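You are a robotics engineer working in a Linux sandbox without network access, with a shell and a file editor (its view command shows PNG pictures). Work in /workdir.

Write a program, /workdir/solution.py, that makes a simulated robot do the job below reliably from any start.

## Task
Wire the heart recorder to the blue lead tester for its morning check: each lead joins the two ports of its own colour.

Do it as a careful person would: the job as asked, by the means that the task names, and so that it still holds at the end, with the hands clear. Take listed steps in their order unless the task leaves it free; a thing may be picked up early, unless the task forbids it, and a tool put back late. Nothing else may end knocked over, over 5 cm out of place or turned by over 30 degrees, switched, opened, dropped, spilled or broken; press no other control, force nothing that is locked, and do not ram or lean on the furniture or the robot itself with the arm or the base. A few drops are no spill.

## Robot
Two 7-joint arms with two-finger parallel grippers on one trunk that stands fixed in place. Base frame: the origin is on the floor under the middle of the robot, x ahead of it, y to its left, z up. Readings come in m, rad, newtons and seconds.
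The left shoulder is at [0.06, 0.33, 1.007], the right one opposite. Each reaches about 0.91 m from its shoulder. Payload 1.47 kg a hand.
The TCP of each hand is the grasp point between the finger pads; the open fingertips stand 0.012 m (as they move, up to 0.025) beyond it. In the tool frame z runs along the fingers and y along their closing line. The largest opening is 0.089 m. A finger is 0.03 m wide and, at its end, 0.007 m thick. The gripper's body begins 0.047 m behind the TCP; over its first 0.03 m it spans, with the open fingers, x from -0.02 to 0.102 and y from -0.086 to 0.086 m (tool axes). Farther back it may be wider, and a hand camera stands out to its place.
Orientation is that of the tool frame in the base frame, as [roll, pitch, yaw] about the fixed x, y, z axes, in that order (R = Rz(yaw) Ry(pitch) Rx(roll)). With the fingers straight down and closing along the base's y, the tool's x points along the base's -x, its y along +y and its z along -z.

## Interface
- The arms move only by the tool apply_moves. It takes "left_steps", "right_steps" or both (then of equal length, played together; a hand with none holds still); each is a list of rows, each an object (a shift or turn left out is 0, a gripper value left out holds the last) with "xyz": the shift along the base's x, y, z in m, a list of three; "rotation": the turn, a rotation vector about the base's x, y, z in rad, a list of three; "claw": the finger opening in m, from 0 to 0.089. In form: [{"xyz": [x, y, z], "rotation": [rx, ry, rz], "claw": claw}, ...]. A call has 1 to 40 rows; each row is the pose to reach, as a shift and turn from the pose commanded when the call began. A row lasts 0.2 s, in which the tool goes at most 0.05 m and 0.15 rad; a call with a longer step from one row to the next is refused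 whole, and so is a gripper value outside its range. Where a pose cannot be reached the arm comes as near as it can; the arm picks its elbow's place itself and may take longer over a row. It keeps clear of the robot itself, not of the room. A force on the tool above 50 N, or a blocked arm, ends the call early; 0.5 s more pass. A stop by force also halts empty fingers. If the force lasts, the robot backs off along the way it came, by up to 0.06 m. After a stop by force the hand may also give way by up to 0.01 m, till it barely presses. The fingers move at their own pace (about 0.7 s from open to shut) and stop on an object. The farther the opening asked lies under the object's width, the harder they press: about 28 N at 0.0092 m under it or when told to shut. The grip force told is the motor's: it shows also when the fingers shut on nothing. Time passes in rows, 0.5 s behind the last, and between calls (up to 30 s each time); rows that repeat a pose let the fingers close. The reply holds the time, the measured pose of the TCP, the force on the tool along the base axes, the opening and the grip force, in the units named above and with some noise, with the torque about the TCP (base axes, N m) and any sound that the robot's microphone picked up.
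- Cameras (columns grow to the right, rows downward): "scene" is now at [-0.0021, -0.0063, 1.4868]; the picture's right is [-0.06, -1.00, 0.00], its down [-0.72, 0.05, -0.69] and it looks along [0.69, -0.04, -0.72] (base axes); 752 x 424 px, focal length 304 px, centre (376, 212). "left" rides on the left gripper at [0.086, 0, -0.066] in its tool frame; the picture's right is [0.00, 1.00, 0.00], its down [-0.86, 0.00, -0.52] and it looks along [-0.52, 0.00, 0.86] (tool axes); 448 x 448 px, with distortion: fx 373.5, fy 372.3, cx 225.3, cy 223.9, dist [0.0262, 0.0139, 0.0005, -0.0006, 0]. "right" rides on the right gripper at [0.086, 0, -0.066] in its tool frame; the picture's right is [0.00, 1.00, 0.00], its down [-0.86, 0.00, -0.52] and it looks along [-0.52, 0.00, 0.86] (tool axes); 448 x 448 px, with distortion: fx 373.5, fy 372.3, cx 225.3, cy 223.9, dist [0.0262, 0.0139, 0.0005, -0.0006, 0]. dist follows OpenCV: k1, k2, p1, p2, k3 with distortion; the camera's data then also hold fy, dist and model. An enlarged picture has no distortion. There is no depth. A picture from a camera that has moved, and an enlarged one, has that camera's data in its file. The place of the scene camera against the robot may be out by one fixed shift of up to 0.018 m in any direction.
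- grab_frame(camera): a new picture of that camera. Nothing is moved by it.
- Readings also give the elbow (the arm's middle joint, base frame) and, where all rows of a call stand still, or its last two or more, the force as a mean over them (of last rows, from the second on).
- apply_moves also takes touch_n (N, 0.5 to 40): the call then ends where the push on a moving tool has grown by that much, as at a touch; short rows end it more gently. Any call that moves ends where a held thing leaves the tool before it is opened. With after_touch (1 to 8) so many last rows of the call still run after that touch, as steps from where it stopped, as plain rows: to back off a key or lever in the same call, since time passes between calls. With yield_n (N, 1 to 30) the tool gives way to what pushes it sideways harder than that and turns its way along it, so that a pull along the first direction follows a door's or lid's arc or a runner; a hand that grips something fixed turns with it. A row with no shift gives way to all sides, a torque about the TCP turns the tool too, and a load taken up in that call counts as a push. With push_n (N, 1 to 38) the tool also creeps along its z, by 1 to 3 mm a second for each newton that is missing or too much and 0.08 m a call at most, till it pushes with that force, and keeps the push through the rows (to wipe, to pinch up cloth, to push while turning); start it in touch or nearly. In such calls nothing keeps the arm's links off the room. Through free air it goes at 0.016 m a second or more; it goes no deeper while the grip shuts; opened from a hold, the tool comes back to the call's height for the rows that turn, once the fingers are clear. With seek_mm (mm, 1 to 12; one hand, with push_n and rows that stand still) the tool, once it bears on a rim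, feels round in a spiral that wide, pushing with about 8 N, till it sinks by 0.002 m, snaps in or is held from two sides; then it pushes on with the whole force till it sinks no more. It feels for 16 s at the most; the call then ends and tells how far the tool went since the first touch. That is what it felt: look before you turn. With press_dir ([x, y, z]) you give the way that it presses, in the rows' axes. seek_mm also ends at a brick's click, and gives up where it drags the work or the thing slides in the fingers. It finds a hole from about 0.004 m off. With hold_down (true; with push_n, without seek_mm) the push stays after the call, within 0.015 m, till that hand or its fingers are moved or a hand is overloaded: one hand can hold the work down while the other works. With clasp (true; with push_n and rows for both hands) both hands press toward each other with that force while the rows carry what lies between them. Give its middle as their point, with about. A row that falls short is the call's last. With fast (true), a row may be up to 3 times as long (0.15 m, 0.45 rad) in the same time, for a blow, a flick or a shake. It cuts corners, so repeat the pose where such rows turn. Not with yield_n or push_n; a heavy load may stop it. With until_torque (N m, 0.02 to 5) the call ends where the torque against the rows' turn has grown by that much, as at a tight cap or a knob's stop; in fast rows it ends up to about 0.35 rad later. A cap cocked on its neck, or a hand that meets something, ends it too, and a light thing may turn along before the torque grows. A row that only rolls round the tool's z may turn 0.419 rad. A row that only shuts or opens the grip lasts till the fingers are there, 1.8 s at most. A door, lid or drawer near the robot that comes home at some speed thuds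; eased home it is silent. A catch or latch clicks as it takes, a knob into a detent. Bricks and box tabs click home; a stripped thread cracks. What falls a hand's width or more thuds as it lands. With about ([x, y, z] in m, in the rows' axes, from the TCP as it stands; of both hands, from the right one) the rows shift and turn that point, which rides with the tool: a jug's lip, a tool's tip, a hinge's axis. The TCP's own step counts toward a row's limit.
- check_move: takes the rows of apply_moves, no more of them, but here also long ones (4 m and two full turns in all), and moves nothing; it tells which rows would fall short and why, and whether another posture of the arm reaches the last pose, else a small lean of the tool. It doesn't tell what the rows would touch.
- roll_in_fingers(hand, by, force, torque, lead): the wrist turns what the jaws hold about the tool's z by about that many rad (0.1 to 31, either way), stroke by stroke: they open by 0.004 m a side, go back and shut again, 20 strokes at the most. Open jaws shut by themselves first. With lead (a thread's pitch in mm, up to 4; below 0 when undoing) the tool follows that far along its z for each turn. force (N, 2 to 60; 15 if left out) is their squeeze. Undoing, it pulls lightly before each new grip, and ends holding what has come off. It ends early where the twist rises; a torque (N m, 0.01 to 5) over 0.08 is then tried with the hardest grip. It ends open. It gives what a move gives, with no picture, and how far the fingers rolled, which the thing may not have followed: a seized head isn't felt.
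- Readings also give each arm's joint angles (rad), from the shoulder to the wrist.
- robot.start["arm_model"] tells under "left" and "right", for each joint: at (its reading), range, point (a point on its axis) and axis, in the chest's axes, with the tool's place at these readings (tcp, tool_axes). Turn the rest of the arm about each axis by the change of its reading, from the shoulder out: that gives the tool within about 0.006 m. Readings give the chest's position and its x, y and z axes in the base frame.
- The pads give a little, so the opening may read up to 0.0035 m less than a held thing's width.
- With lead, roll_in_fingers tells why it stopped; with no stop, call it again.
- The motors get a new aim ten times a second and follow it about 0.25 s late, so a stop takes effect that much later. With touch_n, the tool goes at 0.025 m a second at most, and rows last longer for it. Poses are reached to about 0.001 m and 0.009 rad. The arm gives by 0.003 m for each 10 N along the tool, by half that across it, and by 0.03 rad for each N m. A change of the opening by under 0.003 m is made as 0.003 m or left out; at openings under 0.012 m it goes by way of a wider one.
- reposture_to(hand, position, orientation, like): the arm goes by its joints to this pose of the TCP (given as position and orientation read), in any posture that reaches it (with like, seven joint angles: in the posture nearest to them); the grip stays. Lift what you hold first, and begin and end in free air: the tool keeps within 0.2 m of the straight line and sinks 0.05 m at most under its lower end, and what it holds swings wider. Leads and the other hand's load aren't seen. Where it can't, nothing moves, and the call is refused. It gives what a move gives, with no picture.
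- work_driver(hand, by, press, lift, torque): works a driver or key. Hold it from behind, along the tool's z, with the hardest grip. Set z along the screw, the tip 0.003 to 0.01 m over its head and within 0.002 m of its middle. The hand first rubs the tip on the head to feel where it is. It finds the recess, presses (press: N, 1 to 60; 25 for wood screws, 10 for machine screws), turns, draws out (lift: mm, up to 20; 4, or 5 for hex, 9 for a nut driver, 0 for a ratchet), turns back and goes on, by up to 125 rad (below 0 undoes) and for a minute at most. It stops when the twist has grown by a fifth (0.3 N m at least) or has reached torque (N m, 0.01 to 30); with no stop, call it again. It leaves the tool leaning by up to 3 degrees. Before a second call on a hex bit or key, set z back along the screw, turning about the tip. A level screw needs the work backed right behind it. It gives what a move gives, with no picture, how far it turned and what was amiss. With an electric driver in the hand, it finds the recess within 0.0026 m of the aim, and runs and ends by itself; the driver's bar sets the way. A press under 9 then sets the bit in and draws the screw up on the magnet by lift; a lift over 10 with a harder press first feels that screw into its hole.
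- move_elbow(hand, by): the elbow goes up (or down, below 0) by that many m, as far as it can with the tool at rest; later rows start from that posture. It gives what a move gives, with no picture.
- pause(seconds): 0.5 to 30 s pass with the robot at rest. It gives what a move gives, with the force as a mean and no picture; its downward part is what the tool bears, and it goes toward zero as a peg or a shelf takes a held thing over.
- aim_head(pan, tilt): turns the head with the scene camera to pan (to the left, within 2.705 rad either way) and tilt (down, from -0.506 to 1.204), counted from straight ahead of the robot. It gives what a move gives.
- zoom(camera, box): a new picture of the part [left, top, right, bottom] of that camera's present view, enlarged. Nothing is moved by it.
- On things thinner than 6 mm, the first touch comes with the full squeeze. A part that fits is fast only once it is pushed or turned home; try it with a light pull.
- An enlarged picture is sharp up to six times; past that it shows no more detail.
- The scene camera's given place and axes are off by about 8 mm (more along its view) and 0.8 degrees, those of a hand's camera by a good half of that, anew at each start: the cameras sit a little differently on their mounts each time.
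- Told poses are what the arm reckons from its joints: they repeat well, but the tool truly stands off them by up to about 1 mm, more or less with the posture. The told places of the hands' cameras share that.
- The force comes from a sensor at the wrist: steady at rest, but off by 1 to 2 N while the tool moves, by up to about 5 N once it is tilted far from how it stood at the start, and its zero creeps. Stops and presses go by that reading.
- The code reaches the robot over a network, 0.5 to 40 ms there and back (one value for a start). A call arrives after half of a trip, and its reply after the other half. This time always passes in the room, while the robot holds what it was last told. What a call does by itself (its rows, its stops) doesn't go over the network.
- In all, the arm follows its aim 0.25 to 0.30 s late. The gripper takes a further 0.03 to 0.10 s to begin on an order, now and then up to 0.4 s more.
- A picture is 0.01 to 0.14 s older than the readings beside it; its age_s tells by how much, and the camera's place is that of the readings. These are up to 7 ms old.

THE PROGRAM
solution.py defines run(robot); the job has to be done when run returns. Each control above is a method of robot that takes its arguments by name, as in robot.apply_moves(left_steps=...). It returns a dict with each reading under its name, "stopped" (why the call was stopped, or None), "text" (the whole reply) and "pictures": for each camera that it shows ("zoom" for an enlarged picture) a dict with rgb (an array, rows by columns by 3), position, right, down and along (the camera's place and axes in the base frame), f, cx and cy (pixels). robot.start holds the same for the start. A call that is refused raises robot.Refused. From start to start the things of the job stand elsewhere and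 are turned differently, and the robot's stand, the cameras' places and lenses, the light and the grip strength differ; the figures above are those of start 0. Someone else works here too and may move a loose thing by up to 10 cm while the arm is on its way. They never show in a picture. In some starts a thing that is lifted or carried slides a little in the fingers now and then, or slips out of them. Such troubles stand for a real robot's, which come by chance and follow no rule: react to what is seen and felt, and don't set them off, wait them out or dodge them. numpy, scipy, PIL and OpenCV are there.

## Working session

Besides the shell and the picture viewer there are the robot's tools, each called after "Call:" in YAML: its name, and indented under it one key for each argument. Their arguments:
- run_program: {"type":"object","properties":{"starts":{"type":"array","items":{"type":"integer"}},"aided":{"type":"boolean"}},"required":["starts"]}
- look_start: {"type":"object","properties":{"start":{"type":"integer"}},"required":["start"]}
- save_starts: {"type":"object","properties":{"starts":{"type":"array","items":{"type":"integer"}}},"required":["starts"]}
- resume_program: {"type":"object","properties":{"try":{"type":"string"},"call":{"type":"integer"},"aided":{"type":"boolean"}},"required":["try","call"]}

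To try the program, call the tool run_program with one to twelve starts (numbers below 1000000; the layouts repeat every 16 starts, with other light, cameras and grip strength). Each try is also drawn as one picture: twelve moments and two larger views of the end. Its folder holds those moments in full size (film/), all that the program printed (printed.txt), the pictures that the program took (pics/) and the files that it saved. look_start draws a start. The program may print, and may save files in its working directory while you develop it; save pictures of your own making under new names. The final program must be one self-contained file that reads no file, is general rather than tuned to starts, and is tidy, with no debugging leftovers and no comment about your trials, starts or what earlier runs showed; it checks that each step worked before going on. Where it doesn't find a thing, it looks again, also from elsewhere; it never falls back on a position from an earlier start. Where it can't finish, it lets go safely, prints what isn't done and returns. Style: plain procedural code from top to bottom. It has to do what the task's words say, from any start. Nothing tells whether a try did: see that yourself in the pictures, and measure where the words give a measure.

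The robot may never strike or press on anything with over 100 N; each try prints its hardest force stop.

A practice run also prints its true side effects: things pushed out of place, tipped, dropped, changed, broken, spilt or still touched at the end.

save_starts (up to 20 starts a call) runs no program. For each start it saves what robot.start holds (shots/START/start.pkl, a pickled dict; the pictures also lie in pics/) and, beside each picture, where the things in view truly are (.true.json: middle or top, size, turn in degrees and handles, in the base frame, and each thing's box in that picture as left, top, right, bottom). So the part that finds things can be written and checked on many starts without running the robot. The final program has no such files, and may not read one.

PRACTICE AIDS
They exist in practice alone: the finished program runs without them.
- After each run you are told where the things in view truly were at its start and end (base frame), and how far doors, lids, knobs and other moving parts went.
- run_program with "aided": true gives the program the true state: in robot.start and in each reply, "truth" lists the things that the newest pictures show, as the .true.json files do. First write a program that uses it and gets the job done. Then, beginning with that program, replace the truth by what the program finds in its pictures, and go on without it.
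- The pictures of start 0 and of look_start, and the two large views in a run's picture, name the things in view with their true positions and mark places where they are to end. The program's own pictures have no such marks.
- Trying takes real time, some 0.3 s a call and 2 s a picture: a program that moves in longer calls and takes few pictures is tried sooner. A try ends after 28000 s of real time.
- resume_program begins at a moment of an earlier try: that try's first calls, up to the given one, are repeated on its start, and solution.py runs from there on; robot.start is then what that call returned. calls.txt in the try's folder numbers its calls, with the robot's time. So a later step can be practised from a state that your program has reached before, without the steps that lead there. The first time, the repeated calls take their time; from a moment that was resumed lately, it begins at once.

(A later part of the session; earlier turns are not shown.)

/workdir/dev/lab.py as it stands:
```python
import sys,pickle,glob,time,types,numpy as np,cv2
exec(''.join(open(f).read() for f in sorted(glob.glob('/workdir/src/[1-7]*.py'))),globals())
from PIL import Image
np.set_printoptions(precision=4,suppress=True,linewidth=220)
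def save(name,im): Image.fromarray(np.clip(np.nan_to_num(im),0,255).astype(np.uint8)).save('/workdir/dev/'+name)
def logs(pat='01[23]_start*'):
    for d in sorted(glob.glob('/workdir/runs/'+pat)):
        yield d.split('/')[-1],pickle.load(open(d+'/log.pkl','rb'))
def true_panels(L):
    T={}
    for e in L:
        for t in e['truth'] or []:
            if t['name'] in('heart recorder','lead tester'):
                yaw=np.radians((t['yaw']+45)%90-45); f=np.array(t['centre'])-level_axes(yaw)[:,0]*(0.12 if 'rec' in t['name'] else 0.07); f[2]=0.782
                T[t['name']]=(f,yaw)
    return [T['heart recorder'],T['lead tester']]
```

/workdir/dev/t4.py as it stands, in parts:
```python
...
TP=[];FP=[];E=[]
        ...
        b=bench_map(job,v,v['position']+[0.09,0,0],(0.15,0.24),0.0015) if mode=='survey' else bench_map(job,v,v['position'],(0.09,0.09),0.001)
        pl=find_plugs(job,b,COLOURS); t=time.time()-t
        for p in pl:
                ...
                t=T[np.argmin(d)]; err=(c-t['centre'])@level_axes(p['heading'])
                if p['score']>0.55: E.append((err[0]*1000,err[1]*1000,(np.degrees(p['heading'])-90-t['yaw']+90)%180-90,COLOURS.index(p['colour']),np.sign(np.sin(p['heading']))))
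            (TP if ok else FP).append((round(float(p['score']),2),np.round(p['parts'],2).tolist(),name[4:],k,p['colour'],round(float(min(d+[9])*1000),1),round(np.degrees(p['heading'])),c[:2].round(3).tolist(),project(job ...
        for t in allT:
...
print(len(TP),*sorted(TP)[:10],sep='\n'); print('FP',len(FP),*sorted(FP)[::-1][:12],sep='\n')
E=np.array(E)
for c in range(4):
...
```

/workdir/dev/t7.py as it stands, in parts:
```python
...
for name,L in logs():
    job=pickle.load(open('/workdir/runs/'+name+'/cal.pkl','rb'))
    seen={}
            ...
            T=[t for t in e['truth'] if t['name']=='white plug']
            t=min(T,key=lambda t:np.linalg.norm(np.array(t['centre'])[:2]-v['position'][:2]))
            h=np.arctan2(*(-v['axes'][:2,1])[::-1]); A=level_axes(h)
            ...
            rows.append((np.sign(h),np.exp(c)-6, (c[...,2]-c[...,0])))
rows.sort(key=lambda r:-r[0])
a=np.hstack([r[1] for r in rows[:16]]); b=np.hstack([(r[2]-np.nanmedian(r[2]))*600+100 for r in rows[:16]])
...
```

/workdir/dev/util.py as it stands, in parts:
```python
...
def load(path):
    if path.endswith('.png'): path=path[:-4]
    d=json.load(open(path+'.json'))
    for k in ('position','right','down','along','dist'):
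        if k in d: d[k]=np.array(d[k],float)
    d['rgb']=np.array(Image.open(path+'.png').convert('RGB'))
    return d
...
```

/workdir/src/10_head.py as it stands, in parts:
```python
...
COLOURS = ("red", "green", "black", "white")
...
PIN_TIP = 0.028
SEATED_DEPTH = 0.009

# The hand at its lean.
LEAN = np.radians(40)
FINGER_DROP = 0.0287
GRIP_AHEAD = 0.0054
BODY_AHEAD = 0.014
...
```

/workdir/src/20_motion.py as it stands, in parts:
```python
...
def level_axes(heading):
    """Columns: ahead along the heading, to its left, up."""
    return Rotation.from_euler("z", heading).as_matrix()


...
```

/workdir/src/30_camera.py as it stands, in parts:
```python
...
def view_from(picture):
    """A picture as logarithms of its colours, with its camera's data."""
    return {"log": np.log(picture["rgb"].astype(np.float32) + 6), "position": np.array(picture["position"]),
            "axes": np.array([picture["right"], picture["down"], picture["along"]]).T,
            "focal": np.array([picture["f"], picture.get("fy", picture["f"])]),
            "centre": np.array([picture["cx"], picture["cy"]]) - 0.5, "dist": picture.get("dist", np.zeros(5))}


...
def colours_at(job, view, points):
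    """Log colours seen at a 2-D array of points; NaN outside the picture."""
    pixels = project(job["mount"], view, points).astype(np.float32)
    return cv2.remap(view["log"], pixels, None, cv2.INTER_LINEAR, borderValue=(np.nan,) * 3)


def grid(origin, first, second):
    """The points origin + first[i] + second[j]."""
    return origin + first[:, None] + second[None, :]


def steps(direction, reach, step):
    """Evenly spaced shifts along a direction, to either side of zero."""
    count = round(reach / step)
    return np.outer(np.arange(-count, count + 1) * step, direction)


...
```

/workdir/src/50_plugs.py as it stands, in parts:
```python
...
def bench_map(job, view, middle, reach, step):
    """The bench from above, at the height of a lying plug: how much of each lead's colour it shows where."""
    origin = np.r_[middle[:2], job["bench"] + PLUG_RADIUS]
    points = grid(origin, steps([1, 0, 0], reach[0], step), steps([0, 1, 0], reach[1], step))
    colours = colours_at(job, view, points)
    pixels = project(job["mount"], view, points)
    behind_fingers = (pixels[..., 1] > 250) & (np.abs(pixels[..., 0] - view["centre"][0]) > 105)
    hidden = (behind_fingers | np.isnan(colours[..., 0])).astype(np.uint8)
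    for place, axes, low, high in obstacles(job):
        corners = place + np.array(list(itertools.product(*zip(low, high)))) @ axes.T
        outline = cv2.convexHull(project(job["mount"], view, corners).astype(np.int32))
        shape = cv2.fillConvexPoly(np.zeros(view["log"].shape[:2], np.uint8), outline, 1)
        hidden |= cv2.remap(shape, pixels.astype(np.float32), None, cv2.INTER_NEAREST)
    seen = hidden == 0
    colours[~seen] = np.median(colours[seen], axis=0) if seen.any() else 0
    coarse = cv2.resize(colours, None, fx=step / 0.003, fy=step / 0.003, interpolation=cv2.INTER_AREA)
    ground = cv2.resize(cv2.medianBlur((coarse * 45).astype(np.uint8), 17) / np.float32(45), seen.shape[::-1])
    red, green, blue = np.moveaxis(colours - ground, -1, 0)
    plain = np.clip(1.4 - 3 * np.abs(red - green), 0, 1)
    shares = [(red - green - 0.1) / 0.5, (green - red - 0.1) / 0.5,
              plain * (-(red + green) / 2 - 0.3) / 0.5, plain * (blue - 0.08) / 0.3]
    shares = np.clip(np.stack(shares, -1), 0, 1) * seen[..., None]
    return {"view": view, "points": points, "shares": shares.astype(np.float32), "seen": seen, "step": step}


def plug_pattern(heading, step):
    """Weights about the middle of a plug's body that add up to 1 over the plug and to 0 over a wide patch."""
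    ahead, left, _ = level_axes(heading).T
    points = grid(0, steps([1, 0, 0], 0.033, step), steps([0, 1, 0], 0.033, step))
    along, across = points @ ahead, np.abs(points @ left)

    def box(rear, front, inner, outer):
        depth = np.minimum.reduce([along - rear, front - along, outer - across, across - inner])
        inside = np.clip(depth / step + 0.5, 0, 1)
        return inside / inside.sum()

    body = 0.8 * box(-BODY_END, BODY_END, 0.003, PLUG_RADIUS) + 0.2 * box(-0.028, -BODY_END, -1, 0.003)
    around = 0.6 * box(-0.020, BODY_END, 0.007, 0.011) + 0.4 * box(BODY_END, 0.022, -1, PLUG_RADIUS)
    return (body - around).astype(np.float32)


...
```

View /workdir/dev/a.png

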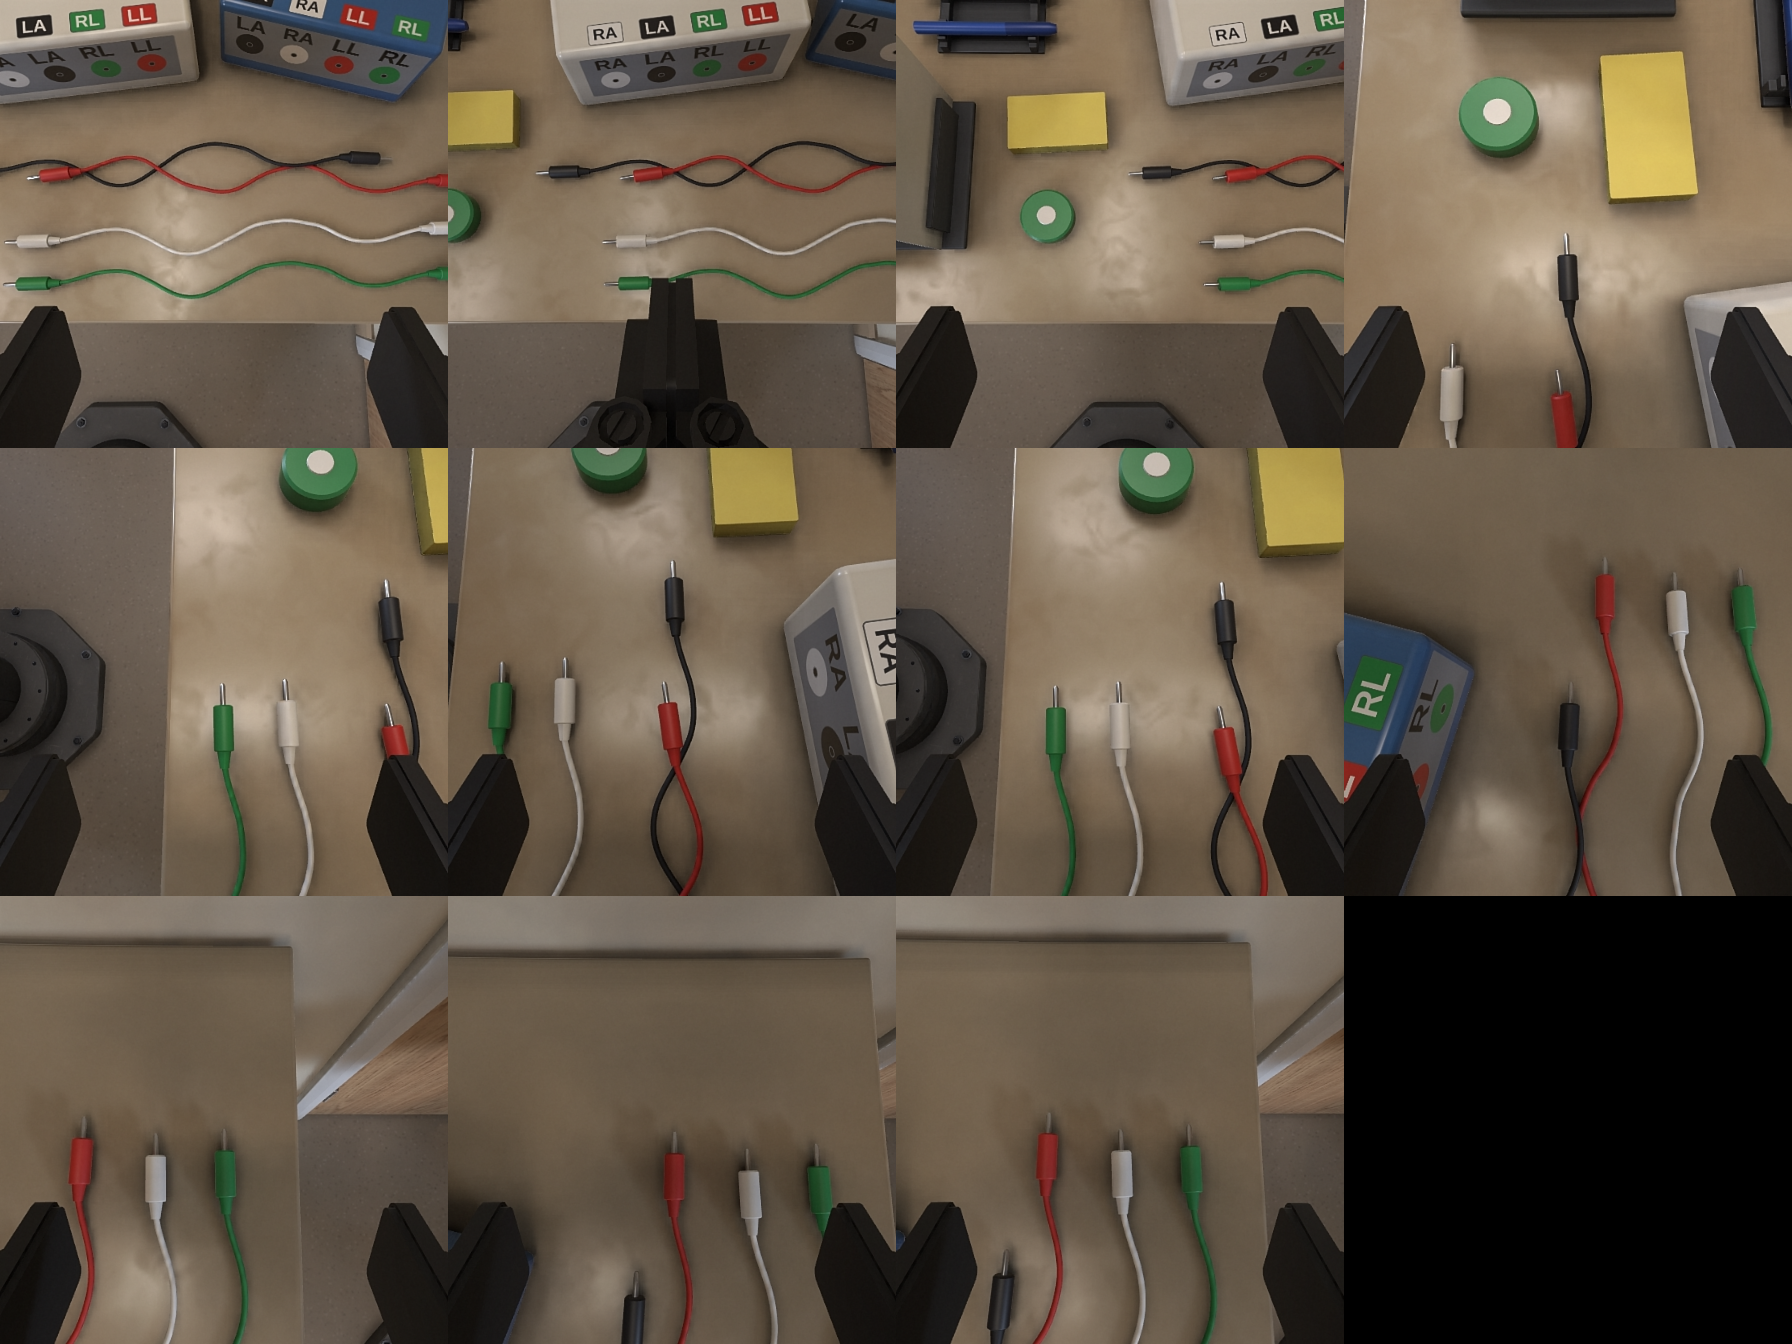

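```bash
cd /workdir/dev; sed -i 's/^rows.sort(key=lambda r:-r\[0\])/rows.sort(key=lambda r:-r[0]); print(len(rows)); rows+=rows[-1:]*16/' t7.py; python3 t7.py; python3 - <<'EOF'
from lab import *
for name,L in logs('013_start25'):
    for e in L:
        for t in e['truth']:
            if 'marker' in t['name']: print(e['tag'],t['centre'],t.get('size'))
EOF
```

```text
013_start25 chart marker 0.04400000000000004
013_start26 chart marker 0.04399999999999993
24
survey [0.841, 0.095, 0.758] [0.14, 0.012, 0.012]
survey [0.885, 0.095, 0.758] [0.14, 0.012, 0.012]
panel heart recorder [0.841, 0.095, 0.758] [0.14, 0.012, 0.012]
port heart recorder 0.063 0.050 [0.841, 0.095, 0.758] [0.14, 0.012, 0.012]
port heart recorder 0.021 0.040 [0.841, 0.095, 0.758] [0.14, 0.012, 0.012]
port heart recorder -0.021 0.030 [0.841, 0.095, 0.758] [0.14, 0.012, 0.012]
port heart recorder -0.021 0.030 [0.885, 0.095, 0.758] [0.14, 0.012, 0.012]
port heart recorder -0.063 0.040 [0.841, 0.095, 0.758] [0.14, 0.012, 0.012]
port heart recorder -0.063 0.040 [0.885, 0.095, 0.758] [0.14, 0.012, 0.012]
plug black plug [0.841, 0.095, 0.758] [0.14, 0.012, 0.012]
plug black plug [0.885, 0.095, 0.758] [0.14, 0.012, 0.012]
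plug red plug [0.841, 0.095, 0.758] [0.14, 0.012, 0.012]
```

View /workdir/dev/a.png

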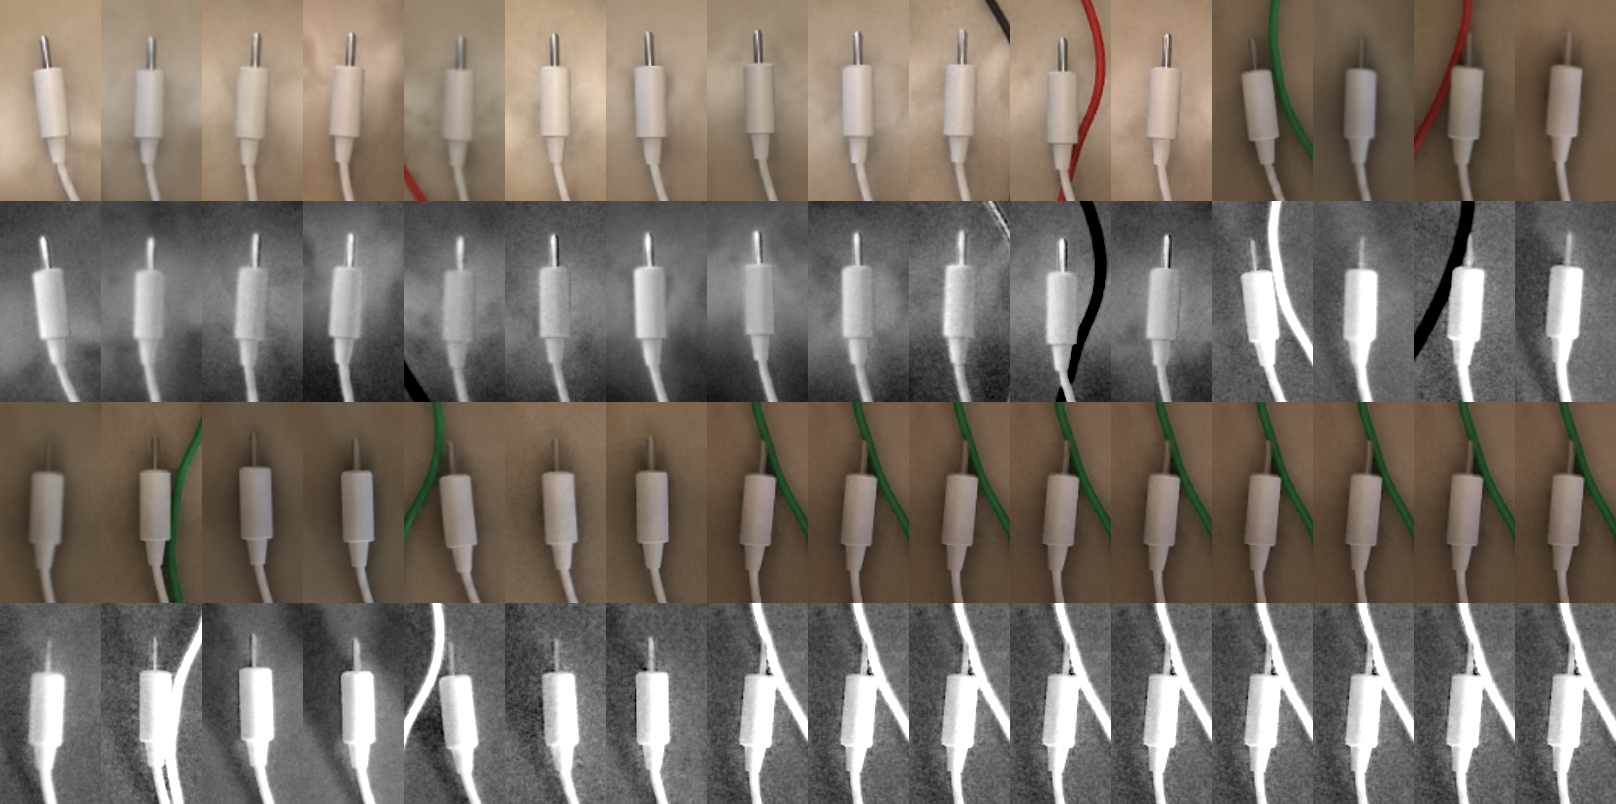

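```bash
cd /workdir; python3 - <<'EOF'
s=open('src/50_plugs.py').read()
i=s.index('def plug_pattern')
s=s[:i]+'''def plug_parts(heading, step):
    """Masks about the middle of a plug's body: those that its colour fills, and those that it leaves bare."""
    ahead, left, _ = level_axes(heading).T
    points = grid(0, steps([1, 0, 0], 0.036, step), steps([0, 1, 0], 0.036, step))
    along, across = points @ ahead, points @ left

    def masks(boxes):
        rear, front, right, left = np.array(boxes).T[..., None, None] / 1000
        depth = np.minimum.reduce([along - rear, front - along, across - right, left - across])
        inside = np.clip(depth / step + 0.5, 0, 1).astype(np.float32)
        return inside / inside.sum((1, 2), keepdims=True)

    return masks(PLUG_FILLS), masks(PLUG_LEAVES)


def find_plugs(bench, colours):
    """The plugs on a map of the bench: colour, middle of the body, heading of the pin and a score up to 1."""
    headings = np.radians(np.arange(-180, 180, 5))
    parts = [plug_parts(heading, bench["step"]) for heading in headings]
    plugs = []
    for colour in colours:
        share = bench["shares"][..., COLOURS.index(colour)]
        fits = np.array([cv2.filter2D(share, -1, filled.mean(0) - bare.mean(0)) for filled, bare in parts])
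        for _ in range(6):
            turn, i, j = np.unravel_index(fits.argmax(), fits.shape)
            if fits.max() < 0.15:
                break
            distance = np.linalg.norm(bench["points"] - bench["points"][i, j], axis=-1)
            turns = (turn + np.arange(-3, 4)) % len(headings)
            weights = np.maximum(fits[turns][:, distance < 0.004] / fits.max() - 0.8, 0)
            weights /= weights.sum()
            patch = cv2.getRectSubPix(share, parts[0][0].shape[1:], (float(j), float(i)))
            filled, bare = (np.tensordot(masks, patch, 2) for masks in parts[turn])
            plugs.append({"colour": colour, "middle": weights.sum(0) @ bench["points"][distance < 0.004],
                          "heading": headings[turn] + weights.sum(1) @ np.radians(np.arange(-15, 16, 5)),
                          "score": (filled.min() - bare.max()) / (0.3 + 0.7 * filled.max()), "bench": bench})
            if not bench["seen"][distance < 0.019].all():
                plugs[-1]["score"] /= 2
            fits[:, distance < 0.02] = 0
    return [plug for plug in plugs if plug["score"] > 0.1]
'''
s=s.replace("plain * (blue - 0.08) / 0.3]","plain * (1.5 * blue - red - 0.03) / 0.25]")
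s=s.replace("""    colours[~seen] = np.median""","""    seen[[0, -1]] = seen[:, [0, -1]] = False
    colours[~seen] = np.median""")
open('src/50_plugs.py','w').write(s)
h=open('src/10_head.py').read()
h=h.replace("SEATED_DEPTH = 0.009\n","""SEATED_DEPTH = 0.009
# Patches that its colour fills and leaves bare from above: rear, front, right and left edge in mm.
PLUG_FILLS = ((-14, 14, 2, 6), (-14, 14, -6, -2), (9, 14, -5, 5), (-14, -9, -5, 5), (-30, -14, -2, 2))
PLUG_LEAVES = ((-14, 14, 6, 10), (-14, 14, -10, -6), (14, 20, 2.5, 7), (14, 20, -7, -2.5),
               (-22, -14, 4, 8), (-22, -14, -8, -4), (29, 35, -3, 3))
""")
open('src/10_head.py','w').write(h)
t=open('dev/t4.py').read().replace("find_plugs(job,b,COLOURS)","find_plugs(b,COLOURS)").replace("np.round(p['parts'],2).tolist(),","").replace("p['score']>0.55","p['score']>0.4")
t=t.replace("E=np.array(E)","print(np.histogram([x[0] for x in TP],np.arange(0,1.01,0.1))[0],np.histogram([x[0] for x in FP],np.arange(0,1.01,0.1))[0],'time',tt);E=np.array(E)").replace("t=time.time()-t","tt=time.time()-t")
open('dev/t4.py','w').write(t)
EOF
cd dev; (python3 t4.py plug > o1.txt &  python3 t4.py survey > o2.txt; wait); cat o1.txt o2.txt
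```

```text
MISS 013_start23 19 black plug
MISS 013_start31 19 black plug
170
(0.1, 'start25', 19, 'black', 3.2, -94, [0.697, -0.489], [215.0, 400.0])
(0.12, 'start31', 15, 'black', 1.8, 92, [0.649, 0.129], [349.0, 201.0])
(0.18, 'start29', 15, 'white', 3.8, -92, [0.567, 0.078], [117.0, 231.0])
(0.18, 'start30', 14, 'white', 0.9, 90, [0.58, 0.063], [309.0, 357.0])
(0.19, 'start26', 19, 'white', 1.4, -89, [0.59, -0.385], [321.0, 402.0])
(0.2, 'start25', 18, 'red', 3.9, -95, [0.686, -0.566], [127.0, 265.0])
(0.24, 'start27', 16, 'white', 2.9, 94, [0.576, -0.086], [222.0, 274.0])
(0.24, 'start30', 16, 'white', 0.6, 91, [0.58, 0.063], [223.0, 269.0])
(0.25, 'start24', 20, 'red', 0.4, -87, [0.667, -0.433], [128.0, 300.0])
(0.26, 'start28', 20, 'red', 2.9, -91, [0.623, -0.269], [128.0, 293.0])
FP
13
(0.28, 'start24', 18, 'white', 164.8, 35, [0.544, -0.601], [312.0, 218.0])
(0.27, 'start23', 18, 'white', 197.7, -143, [0.47, -0.512], [339.0, 186.0])
(0.2, 'start22', 18, 'white', 212.1, -136, [0.458, -0.41], [329.0, 182.0])
(0.19, 'start22', 15, 'white', 94.8, 60, [0.599, 0.058], [190.0, 311.0])
(0.17, 'start21', 20, 'white', 80.8, -88, [0.637, -0.205], [127.0, 350.0])
(0.16, 'start23', 19, 'white', 80.8, 81, [0.656, -0.364], [170.0, 257.0])
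(0.15, 'start21', 19, 'white', 180.5, -69, [0.712, -0.371], [258.0, 297.0])
(0.15, 'start20', 16, 'green', 197.6, 164, [0.589, 0.217], [311.0, 235.0])
(0.14, 'start23', 13, 'black', 68.3, -174, [0.682, 0.072], [287.0, 182.0])
(0.13, 'start23', 20, 'white', 70.9, -98, [0.655, -0.374], [235.0, 402.0])
(0.13, 'start21', 17, 'white', 86.4, 108, [0.659, -0.256], [193.0, 299.0])
(0.12, 'start28', 17, 'white', 89.9, 91, [0.642, -0.243], [257.0, 318.0])
[ 0  5 11 19 13  6 17 71 28  0] [ 0 10  3  0  0  0  0  0  0  0] time 0.47481679916381836
red 1 18 [ 0.5 -0.3] [1.  1.3] [2.5 2.7] 4.8
red -1 18 [0.6 0.1] [0.9 1.2] [2.  2.1] 5.2
green 1 17 [ 0.6 -0.3] [0.9 1. ] [2.3 2.2] 5.2
green -1 15 [ 0.5 -0. ] [0.7 1.1] [1.3 1.8] 5.5
black 1 17 [ 0.5 -0.2] [0.8 1.3] [1.6 2.3] 5.2
black -1 16 [0.9 0.2] [1.  1.1] [2.6 2. ] 5.4
white 1 13 [1.9 0.8] [0.5 1.4] [2.6 3.4] 4.8
white -1 19 [ 0.2 -0.2] [0.8 1.3] [1.7 2. ] 5.4
MISS 013_start22 0 black plug
MISS 013_start25 0 black plug
119
(0.13, 'start30', 0, 'black', 1.6, -91, [0.651, -0.267], [220.0, 157.0])
(0.15, 'start27', 0, 'white', 1.5, 94, [0.577, -0.088], [30.0, 242.0])
(0.15, 'start27', 0, 'white', 11.5, -84, [0.589, -0.469], [435.0, 228.0])
(0.19, 'start24', 0, 'green', 9.8, 112, [0.563, -0.183], [131.0, 251.0])
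(0.21, 'start21', 0, 'black', 1.3, -89, [0.637, -0.274], [231.0, 172.0])
(0.22, 'start24', 0, 'black', 1.3, 87, [0.71, -0.153], [106.0, 104.0])
(0.23, 'start17', 2, 'red', 1.1, 98, [0.615, -0.157], [420.0, 161.0])
(0.24, 'start28', 2, 'white', 4.8, 92, [0.551, 0.1], [132.0, 259.0])
(0.24, 'start31', 0, 'black', 0.9, -86, [0.667, -0.263], [216.0, 142.0])
(0.25, 'start16', 0, 'black', 2.0, -80, [0.655, -0.27], [238.0, 125.0])
FP
18
(0.27, 'start19', 2, 'black', 112.0, -180, [0.59, 0.207], [27.0, 191.0])
(0.23, 'start23', 2, 'green', 225.7, 47, [0.595, 0.153], [80.0, 219.0])
(0.22, 'start19', 0, 'white', 163.6, 87, [0.541, -0.056], [14.0, 244.0])
(0.17, 'start25', 2, 'green', 230.1, 29, [0.651, 0.049], [188.0, 160.0])
(0.15, 'start28', 0, 'black', 200.3, -4, [0.728, -0.086], [45.0, 81.0])
(0.15, 'start27', 0, 'red', 18.3, -82, [0.635, -0.473], [434.0, 181.0])
(0.14, 'start25', 0, 'white', 19.3, 96, [0.628, -0.062], [12.0, 184.0])
(0.14, 'start22', 2, 'white', 61.7, 85, [0.574, 0.202], [14.0, 244.0])
(0.13, 'start31', 0, 'white', 161.0, 95, [0.569, -0.077], [13.0, 242.0])
(0.13, 'start30', 2, 'green', 118.5, -171, [0.596, 0.212], [6.0, 215.0])
(0.13, 'start27', 2, 'green', 181.1, 39, [0.62, 0.07], [161.0, 197.0])
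(0.13, 'start20', 2, 'black', 22.4, -86, [0.636, -0.194], [435.0, 170.0])
[ 0  4 13 11  5 23 42 15  6  0] [ 0 15  3  0  0  0  0  0  0  0] time 0.9080448150634766
red 1 17 [-0.1 -0.7] [1.  0.5] [1.8 2. ] 4.6
red -1 12 [0.1 1. ] [0.9 0.6] [1.4 2. ] 5.1
green 1 11 [-0.3 -0.7] [0.7 0.5] [1.3 1.3] 5.2
green -1 7 [0.  0.8] [1.1 0.5] [2.3 1.5] 5.5
black 1 9 [-0.  -0.6] [1.1 0.7] [2.4 1.3] 6.0
black -1 7 [0.2 0.4] [0.8 0.2] [1.2 0.7] 5.3
white 1 13 [ 1.  -0.8] [1.5 0.7] [3.9 2. ] 5.1
white -1 15 [-0.   0.6] [1.3 0.5] [2.1 1.4] 4.8
```

```bash
cd /workdir/dev; cat > t8.py <<'EOF'
from lab import *
cases=[('23',19,'black',-1),('31',19,'black',-1),('22',0,'black',-1),('25',0,'black',-1),('30',0,'black',-1),('21',0,'black',-1),('24',0,'black',1),('31',15,'black',1),('29',15,'white',1),('30',14,'white',1),('27',16,'white',1),('28',2,'white',1)]
out=[]
for n,k,col,s in cases:
    name,L=next(logs('01[23]_start'+n)); job=pickle.load(open('/workdir/runs/'+name+'/cal.pkl','rb')); e=L[k]
    v=view_from(e['pic']); sv=e['tag']=='survey'
    b=bench_map(job,v,v['position']+[0.09,0,0],(0.15,0.24),0.0015) if sv else bench_map(job,v,v['position'],(0.09,0.09),0.001)
    T=[t for ee in L for t in ee['truth'] if t['name']==col+' plug']; t=max(T,key=lambda t:s*t['centre'][1])
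    ij=((np.array(t['centre'])-b['points'][0,0])[:2]/b['step']); m=int(0.045/b['step'])*2
    rgb=np.nan_to_num(np.exp(colours_at(job,v,b['points']))).astype(np.float32)
    f=lambda im:cv2.resize(cv2.getRectSubPix(im,(m,m),(ij[1],ij[0])),(240,240),interpolation=cv2.INTER_CUBIC)
    out.append(np.vstack([f(rgb)*1.3,np.dstack([f(np.ascontiguousarray(b['shares'][...,COLOURS.index(col)]))*255]*3)]))
save('a.png',np.vstack([np.hstack(out[:6]),np.hstack(out[6:])]))
EOF
python3 t8.py
```

```text
(no output)
```

View /workdir/dev/a.png

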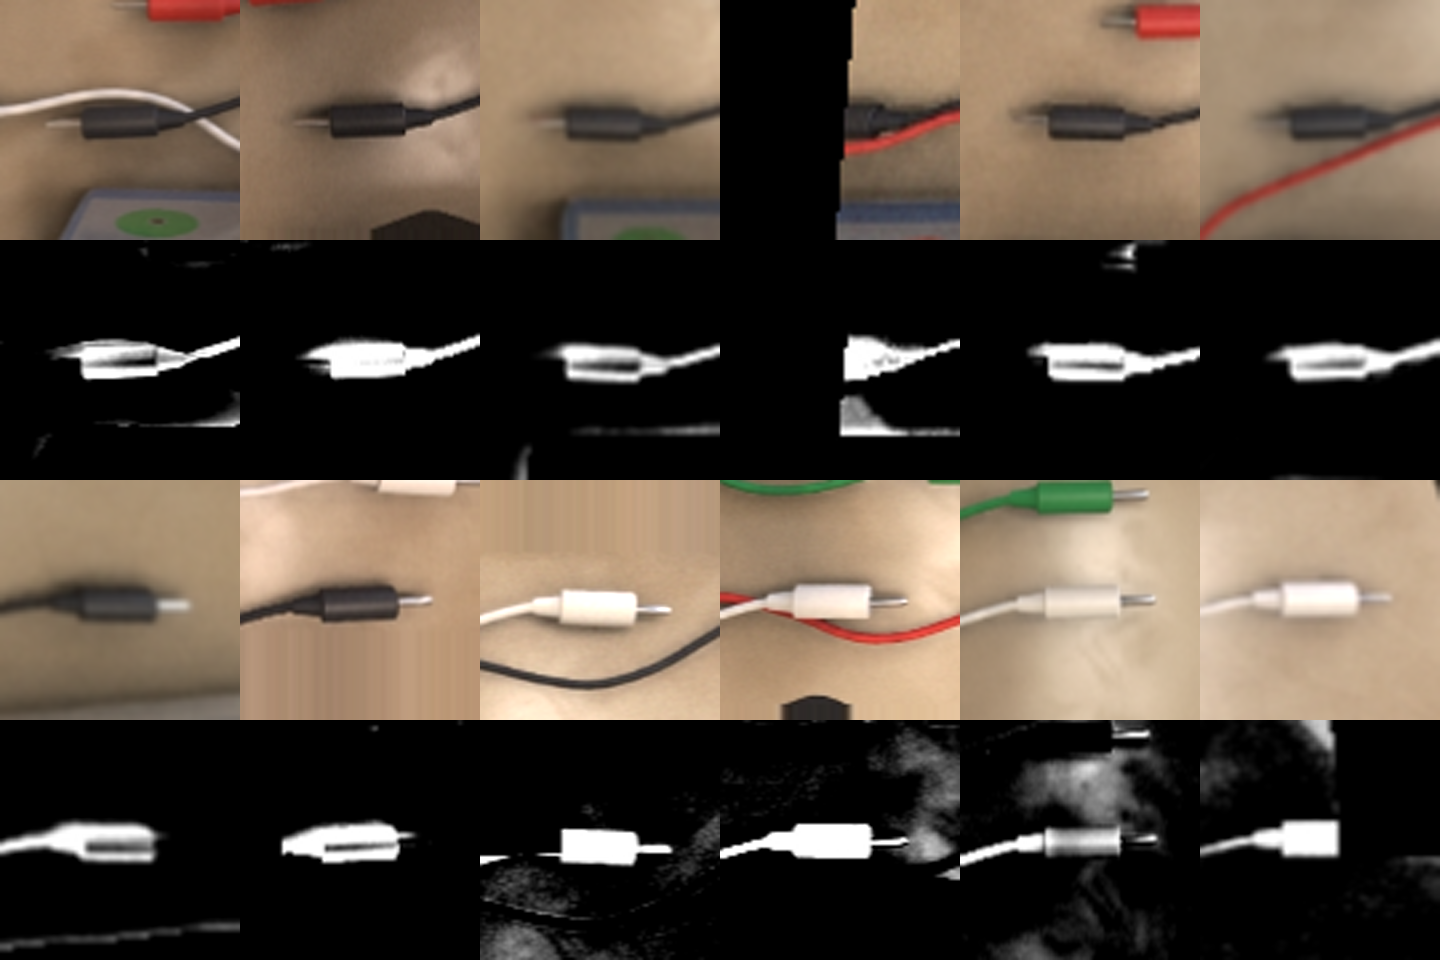

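```bash
cd /workdir; python3 - <<'EOF'
s=open('src/50_plugs.py').read()
s=s.replace("plain * (-(red + green) / 2 - 0.3) / 0.5, plain * (1.5 * blue - red - 0.03) / 0.25]","plain * np.minimum((-blue - 0.03) / 0.12, (0.8 * blue - red - 0.15) / 0.2),\n              plain * np.minimum((blue + 0.08) / 0.12, (1.1 * blue - red - 0.02) / 0.15)]")
open('src/50_plugs.py','w').write(s)
EOF
cd dev; (python3 t4.py plug > o1.txt &  python3 t4.py survey > o2.txt; wait); python3 t8.py; cut -c1-110 o1.txt | awk 'NR<=19 || NR>24'; cut -c1-110 o2.txt | awk 'NR<=19 || NR>24'
```

```text
170
(0.16, 'start24', 16, 'white', 1.1, 89, [0.625, -0.06], [226.0, 274.0])
(0.17, 'start29', 15, 'white', 3.7, -92, [0.567, 0.078], [117.0, 231.0])
(0.19, 'start26', 19, 'white', 1.4, -89, [0.59, -0.385], [321.0, 402.0])
(0.2, 'start25', 18, 'red', 3.9, -95, [0.686, -0.566], [127.0, 265.0])
(0.22, 'start22', 16, 'white', 1.7, 88, [0.609, 0.153], [217.0, 276.0])
(0.23, 'start30', 14, 'white', 0.9, 90, [0.58, 0.063], [309.0, 356.0])
(0.23, 'start31', 16, 'white', 1.2, 88, [0.601, 0.15], [223.0, 267.0])
(0.24, 'start24', 15, 'white', 2.1, 88, [0.626, -0.061], [285.0, 290.0])
(0.24, 'start27', 16, 'white', 2.8, 94, [0.576, -0.086], [222.0, 274.0])
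(0.24, 'start30', 16, 'white', 0.7, 92, [0.58, 0.063], [223.0, 269.0])
FP
14
(0.29, 'start28', 17, 'white', 89.3, 91, [0.642, -0.244], [257.0, 316.0])
(0.25, 'start24', 18, 'white', 164.7, 35, [0.544, -0.601], [312.0, 218.0])
(0.25, 'start23', 18, 'white', 172.6, 34, [0.492, -0.497], [306.0, 210.0])
(0.22, 'start26', 19, 'white', 55.5, -90, [0.644, -0.397], [224.0, 381.0])
(0.22, 'start22', 15, 'white', 94.7, 60, [0.599, 0.058], [190.0, 311.0])
(0.19, 'start24', 20, 'white', 89.6, -87, [0.666, -0.381], [126.0, 392.0])
(0.13, 'start31', 16, 'white', 62.7, -97, [0.661, 0.13], [322.0, 300.0])
[ 0  3 14 19 12  3 16 78 25  0] [0 9 5 0 0 0 0 0 0 0] time 0.4901704788208008
red 1 18 [ 0.5 -0.3] [1.  1.3] [2.5 2.7] 4.8
red -1 18 [0.6 0.1] [0.9 1.2] [2.  2.1] 5.2
green 1 17 [ 0.6 -0.3] [0.9 1. ] [2.3 2.2] 5.2
green -1 15 [ 0.5 -0. ] [0.7 1.1] [1.3 1.8] 5.5
black 1 17 [ 0.4 -0.1] [0.8 1.3] [1.5 2.5] 4.8
black -1 17 [0.4 0.1] [1. 1.] [2.2 2.3] 5.1
white 1 12 [1.8 0.7] [0.6 1.3] [2.6 2.9] 4.9
white -1 17 [ 0.3 -0.2] [0.8 1.3] [1.7 1.9] 5.4
121
(0.14, 'start27', 0, 'white', 1.5, 95, [0.576, -0.088], [30.0, 242.0])
(0.15, 'start27', 0, 'white', 11.5, -84, [0.589, -0.469], [435.0, 228.0])
(0.19, 'start24', 0, 'green', 9.8, 112, [0.563, -0.183], [131.0, 251.0])
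(0.23, 'start17', 2, 'red', 1.1, 98, [0.615, -0.157], [420.0, 161.0])
(0.24, 'start28', 2, 'white', 4.9, 92, [0.551, 0.1], [132.0, 259.0])
(0.26, 'start24', 0, 'white', 8.0, 91, [0.625, -0.068], [12.0, 186.0])
(0.27, 'start23', 0, 'white', 0.7, 87, [0.682, -0.058], [12.0, 132.0])
(0.28, 'start20', 0, 'green', 1.3, -86, [0.573, -0.369], [328.0, 232.0])
(0.31, 'start20', 2, 'white', 1.6, -82, [0.584, -0.189], [434.0, 222.0])
(0.33, 'start16', 0, 'green', 3.9, -94, [0.53, -0.343], [318.0, 253.0])
FP
14
(0.26, 'start25', 0, 'black', 12.9, -82, [0.698, -0.474], [436.0, 116.0])
(0.23, 'start23', 2, 'green', 225.7, 47, [0.595, 0.153], [80.0, 219.0])
(0.22, 'start18', 2, 'black', 212.4, 79, [0.574, 0.213], [12.0, 210.0])
(0.2, 'start19', 0, 'white', 70.0, 86, [0.644, -0.251], [229.0, 136.0])
(0.17, 'start31', 0, 'white', 161.2, 94, [0.569, -0.077], [13.0, 242.0])
(0.17, 'start29', 2, 'white', 125.6, 86, [0.573, 0.206], [14.0, 244.0])
(0.13, 'start17', 2, 'white', 249.9, 81, [0.539, 0.216], [13.0, 242.0])
[ 0  3  5  7  4 22 51 22  7  0] [ 0 10  4  0  0  0  0  0  0  0] time 0.9365234375
red 1 17 [-0.1 -0.7] [1.  0.5] [1.8 2. ] 4.6
red -1 12 [0.1 1. ] [0.9 0.6] [1.4 2. ] 5.1
green 1 11 [-0.3 -0.7] [0.7 0.5] [1.3 1.3] 5.2
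green -1 7 [0.  0.8] [1.1 0.5] [2.3 1.5] 5.5
black 1 17 [ 0.4 -0.3] [1.2 0.8] [2.6 1.5] 5.7
black -1 14 [-0.5  0.5] [0.9 0.7] [1.9 2.6] 5.2
white 1 13 [ 1.1 -0.8] [1.5 0.7] [3.9 2. ] 5.2
white -1 15 [0.  0.6] [1.3 0.5] [2.2 1.5] 4.6
```

```bash
cd /workdir/dev; cat exp_common.py | head -80; cat e8.py; tail -40 ../runs/011_start3/printed.txt | cut -c1-200
```

```text
import numpy as np, time, pickle
from scipy.spatial.transform import Rotation as Rot
DOWN = np.array([[-1.,0,0],[0,1,0],[0,0,-1]])
Z=np.array([0,0,1.])
def rx(a): return Rot.from_euler('x',a,degrees=True).as_matrix()
def ry(a): return Rot.from_euler('y',a,degrees=True).as_matrix()
def rz(a): return Rot.from_euler('z',a,degrees=True).as_matrix()
def lean(yaw,th,roll=0):
    t=np.radians(th)
    z=np.array([np.sin(t),0,-np.cos(t)]); x=np.array([np.cos(t),0,np.sin(t)])
    return rz(yaw)@rx(roll)@np.array([x,np.cross(z,x),z]).T
S={}
def init(robot):
    S['robot']=robot; S['r']=robot.start
    for h in ('left','right'): S[h]=pose(h)
def pose(h):
    r=S['r']
    return np.array(r[h+'_position']), Rot.from_euler('xyz',r[h+'_orientation']).as_matrix()
def show(h,tag=''):
    r=S['r']
    print(tag,h,'t',r['time_s'],'p',r[h+'_position'],'o',r[h+'_orientation'],'F',r[h+'_force'],r.get(h+'_mean force'),'T',r[h+'_ft_torque'],'gap',r[h+'_finger_gap'],r[h+'_gripper_force'],*(('el',r[h+'_elbow'],'q',r[h+'_joint angles']) if S.get('q') else ()),'stop',r['stopped'])
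    extra=[l for l in r['text'].split('\n') if not l.startswith(('left_','right_','left joints','right joints','time_s','chest','head'))]
    if extra: print('    ',extra)
def move(h,p,R,claw=None,step=0.04,hold=0,**kw):
    p0,R0=pose(h)
    d=np.array(p)-p0; w=Rot.from_matrix(R@R0.T).as_rotvec()
    n=int(max(1,np.ceil(np.linalg.norm(d)/step),np.ceil(np.linalg.norm(w)/0.14)))
    rows=[{'xyz':list(d*min(1,(i+1)/n)),'rotation':list(w*min(1,(i+1)/n))} for i in range(n+hold)]
    if claw is not None:
        for r in rows: r['claw']=claw
    S['r']=S['robot'].apply_moves(**{h+'_steps':rows},**kw)
    show(h,'move '+str(np.round(p,4)))
    return S['r']
def rel(h,d,n=1,claw=None,hold=0,**kw):
    d=np.array(d,float)
    rows=[{'xyz':list(d*min(1,(i+1)/n))} for i in range(n+hold)]
    if claw is not None:
        for r in rows: r['claw']=claw
    S['r']=S['robot'].apply_moves(**{h+'_steps':rows},**kw)
    show(h,'rel '+str(np.round(d,4)))
    return S['r']
def look_pose(cam,target,up=Z):
    # tool pose such that the hand camera sits at cam and looks at target
    a=np.array(target,float)-cam; a/=np.linalg.norm(a)
    r=np.cross(a,up); r/=np.linalg.norm(r); d=np.cross(a,r)
    C=np.array([[0,1,0],[-0.855,0,-0.5187],[-0.5187,0,0.855]]).T
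    R=np.array([r,d,a]).T@C.T
    return np.array(cam)-R@np.array([0.086,0,-0.066]),R
def zoom_at(cam,X,half):
    rb=S['robot']
    h=cam
    p,R=pose(h); c=p+R@np.array([0.086,0,-0.066])
    C=R@np.array([[0,1,0],[-0.855,0,-0.5187],[-0.5187,0,0.855]]).T
    q=(np.array(X)-c)@C
    u,v=225.3+373.5*q[0]/q[2],223.9+372.3*q[1]/q[2]
    u=min(max(u,half),448-half); v=min(max(v,half),448-half)
    return rb.zoom(camera=cam,box=[int(u-half),int(v-half),int(u+half),int(v+half)])
def truth(r,name):
    return [t for t in r.get('truth',[]) if name in t['name']]
def tr(r,*names):
    print('   TRUTH',[(t['name'],t['centre'],t.get('yaw'),t.get('tilt')) for t in r.get('truth',[]) if any(n in t['name'] for n in names)])
def repost(h,p,R,like=None):
    kw={} if like is None else {'like':like}
    S['r']=S['robot'].reposture_to(hand=h,position=[float(v) for v in p],orientation=[float(v) for v in Rot.from_matrix(R).as_euler('xyz')],**kw)
    show(h,'repost')
    return S['r']
def run(robot):
    init(robot); S['q']=1
    repost('right',[0.6,-0.2,0.95],lean(0,0),like=[0.3,0,0,1.8,0,1.2,0.3])
    p,R=look_pose(np.array([0.35,0.05,1.03]),[0.6,-0.2,1.03],up=-Z)
    repost('left',p,R)
    for yaw in (-45,45):
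        for claw in (0.012,0.03):
            move('right',[0.6,-0.2,0.95],lean(yaw,0),claw=claw,hold=4)
            zoom_at('left',[0.6,-0.2,1.03],125)
    robot.grab_frame(camera='left')
    repost('left',[0.35,0.35,1.1],DOWN)
    for p,yaw in [((0.55,-0.1,0.95),0),((0.576,0.12,0.8),90),((0.6,0.09,0.82),0),((0.53,-0.33,0.8),-90),((0.6,-0.25,0.82),0),((0.6,0.1,0.8),90),((0.6,-0.03,0.82),0),((0.56,-0.15,0.8),-90),((0.6,-0.12,0.82),0),((0.56,-0.15,0.8),90),((0.6,-0.12,0.82),0),((0.58,-0.15,0.8),-140),((0.6,-0.12,0.82),0)]:
        move('right',p,lean(yaw,40))
    S['r']=robot.move_elbow(hand='right',by=0.2); show('right','elbow')
repost right t 3.6 p [0.5999, -0.1996, 0.9496] o [3.14, -0.001, 0.005] F [-0.3, -0.1, 0.0] None T [0.02, -0.05, 0.0] gap 0.0887 0.0 el [0.1929, -0.2999, 1.2718] q [0.211, 0.298, 0.031, 1.71, -0.012, 1
repost left t 8.2 p [0.4214, -0.0221, 1.0693] o [-3.141, 1.028, 2.354] F [0.4, 0.0, 0.1] None T [0.02, 0.04, -0.04] gap 0.0887 0.1 el [0.048, 0.3501, 1.3038] q [0.976, -0.255, -0.024, 2.238, 2.321, -0
move [ 0.6  -0.2   0.95] right t 10.8 p [0.6004, -0.2002, 0.9506] o [3.141, -0.001, -0.791] F [0.0, 0.2, 0.0] [0.08, 0.01, 0.1] T [-0.03, 0.01, -0.01] gap 0.0116 0.1 el [0.1921, -0.2939, 1.2721] q [0.
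move [ 0.6  -0.2   0.95] right t 12.4 p [0.6004, -0.2001, 0.9497] o [3.141, -0.002, -0.782] F [0.3, -0.1, 0.2] [0.21, -0.1, 0.18] T [0.01, 0.03, -0.01] gap 0.0296 0.0 el [0.1921, -0.294, 1.271] q [0.2
move [ 0.6  -0.2   0.95] right t 16.2 p [0.5997, -0.1993, 0.9501] o [-3.141, 0.004, 0.787] F [0.1, -0.1, -0.1] [-0.06, -0.07, 0.11] T [0.01, 0.02, -0.01] gap 0.0116 0.1 el [0.1948, -0.306, 1.2707] q [
move [ 0.6  -0.2   0.95] right t 17.8 p [0.6002, -0.2005, 0.9498] o [-3.141, 0.004, 0.787] F [0.2, 0.0, 0.1] [0.2, -0.07, 0.12] T [0.0, 0.04, 0.0] gap 0.0296 0.1 el [0.1948, -0.306, 1.2707] q [0.126, 
repost left t 20.9 p [0.3498, 0.3502, 1.1003] o [-3.138, 0.004, 3.141] F [0.3, -0.4, 0.0] None T [0.06, 0.04, 0.0] gap 0.0887 0.1 el [-0.0469, 0.2209, 1.262] q [-0.663, -0.7, 0.379, 2.208, 0.246, 1.59
move [ 0.55 -0.1   0.95] right t 23.1 p [0.5506, -0.1004, 0.9501] o [-3.138, -0.703, -0.007] F [0.3, 0.3, -0.1] None T [-0.03, 0.03, -0.01] gap 0.0296 0.0 el [0.103, -0.308, 1.3011] q [0.265, -0.014, 
move [0.576 0.12  0.8  ] right t 26.2 p [0.5759, 0.1197, 0.8002] o [-3.133, -0.695, 1.567] F [-0.1, -0.2, 0.0] None T [0.02, 0.02, -0.01] gap 0.0296 0.1 el [0.35, -0.364, 1.064] q [-0.283, 1.304, 1.17
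move [0.6  0.09 0.82] right t 29.2 p [0.6, 0.0902, 0.8205] o [3.14, -0.705, 0.0] F [0.4, 0.2, 0.3] None T [-0.02, 0.06, -0.02] gap 0.0296 0.1 el [0.212, -0.1658, 1.2039] q [0.866, 0.674, -0.173, 1.707
move [ 0.53 -0.33  0.8 ] right t 32.1 p [0.5295, -0.3293, 0.7991] o [-3.141, -0.691, -1.566] F [0.0, 0.1, 0.1] None T [0.02, -0.03, -0.02] gap 0.0296 0.0 el [0.206, -0.2382, 1.2501] q [0.698, 0.454, -
move [ 0.6  -0.25  0.82] right t 35.2 p [0.6005, -0.2507, 0.8199] o [3.138, -0.705, -0.002] F [0.2, -0.1, 0.2] None T [0.01, 0.04, 0.02] gap 0.0296 0.2 el [0.2099, -0.2979, 1.262] q [0.286, 0.367, -0.
move [0.6 0.1 0.8] right t 36.9 p [0.5998, -0.2491, 0.8204] o [3.127, -0.701, 0.003] F [0.5, 0.3, 0.2] None T [0.01, 0.08, 0.01] gap 0.0296 0.0 el [0.2069, -0.3749, 1.2621] q [-0.482, 0.386, 0.562, 2.
     ['the right forearm leant on something, up to 51 N', 'stops so far: 1', 'stopped in row 1 (right hand): the arm was blocked (forearm on something outside); the commanded pose is now the measured 
move [ 0.6  -0.03  0.82] right t 38.7 p [0.6007, -0.0319, 0.8195] o [-3.138, -0.701, -0.007] F [0.6, -0.4, 0.2] None T [0.03, 0.07, 0.04] gap 0.0296 0.1 el [0.2588, -0.3091, 1.2269] q [-0.061, 0.593, 
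     ['the right forearm leant on something, up to 11 N', 'stops so far: 1']
move [ 0.56 -0.15  0.8 ] right t 41.6 p [0.5592, -0.1492, 0.7999] o [3.138, -0.693, -1.562] F [0.2, 0.2, 0.0] None T [-0.01, -0.02, -0.03] gap 0.0296 0.1 el [0.294, -0.266, 1.18] q [0.147, 0.799, 0.58
     ['stops so far: 1']
move [ 0.6  -0.12  0.82] right t 44.6 p [0.6002, -0.1205, 0.8201] o [-3.136, -0.704, -0.003] F [0.1, 0.2, 0.2] None T [-0.01, 0.03, -0.01] gap 0.0296 0.1 el [0.2331, -0.338, 1.249] q [-0.225, 0.468, 0
     ['stops so far: 1']
move [ 0.56 -0.15  0.8 ] right t 47.0 p [0.5834, -0.1263, 0.8159] o [3.131, -0.708, 0.567] F [0.2, -0.2, 0.1] None T [0.01, 0.05, 0.03] gap 0.0296 0.0 el [0.246, -0.3709, 1.2358] q [-0.379, 0.545, 0.6
     ['the right forearm leant on something, up to 54 N', 'hardest press of base, trunk or arm so far: 50 N', 'stops so far: 2', 'stopped in row 6 (right hand): the arm was blocked; the commanded pose
move [ 0.6  -0.12  0.82] right t 48.6 p [0.6, -0.1204, 0.82] o [-3.136, -0.696, -0.009] F [0.1, 0.5, 0.1] None T [-0.05, 0.0, -0.03] gap 0.0296 0.0 el [0.2279, -0.325, 1.2521] q [-0.12, 0.442, 0.503, 
     ['hardest press of base, trunk or arm so far: 50 N', 'stops so far: 2']
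move [ 0.58 -0.15  0.8 ] right t 53.0 p [0.5804, -0.1495, 0.8007] o [3.138, -0.698, -2.437] F [0.6, -0.2, 0.0] None T [0.03, 0.03, -0.09] gap 0.0296 0.0 el [0.333, -0.2239, 1.063] q [0.318, 1.213, 0.3
     ['hardest press of base, trunk or arm so far: 50 N', 'stops so far: 2']
move [ 0.6  -0.12  0.82] right t 57.1 p [0.5994, -0.1196, 0.8198] o [3.135, -0.702, 0.005] F [0.3, 0.0, 0.0] None T [0.01, 0.01, 0.02] gap 0.0296 0.1 el [0.2269, -0.32, 1.253] q [-0.079, 0.433, 0.461,
     ['hardest press of base, trunk or arm so far: 50 N', 'stops so far: 2']
elbow right t 58.0 p [0.5994, -0.1199, 0.8196] o [3.134, -0.702, 0.004] F [0.1, 0.3, 0.1] None T [-0.02, 0.01, 0.0] gap 0.0296 0.1 el [0.2269, -0.32, 1.253] q [-0.079, 0.433, 0.461, 2.122, -1.772, 0.3
     ['right hand out of reach, approached as far as the arm can: row 1', 'hardest press of base, trunk or arm so far: 50 N', 'stops so far: 2']
```

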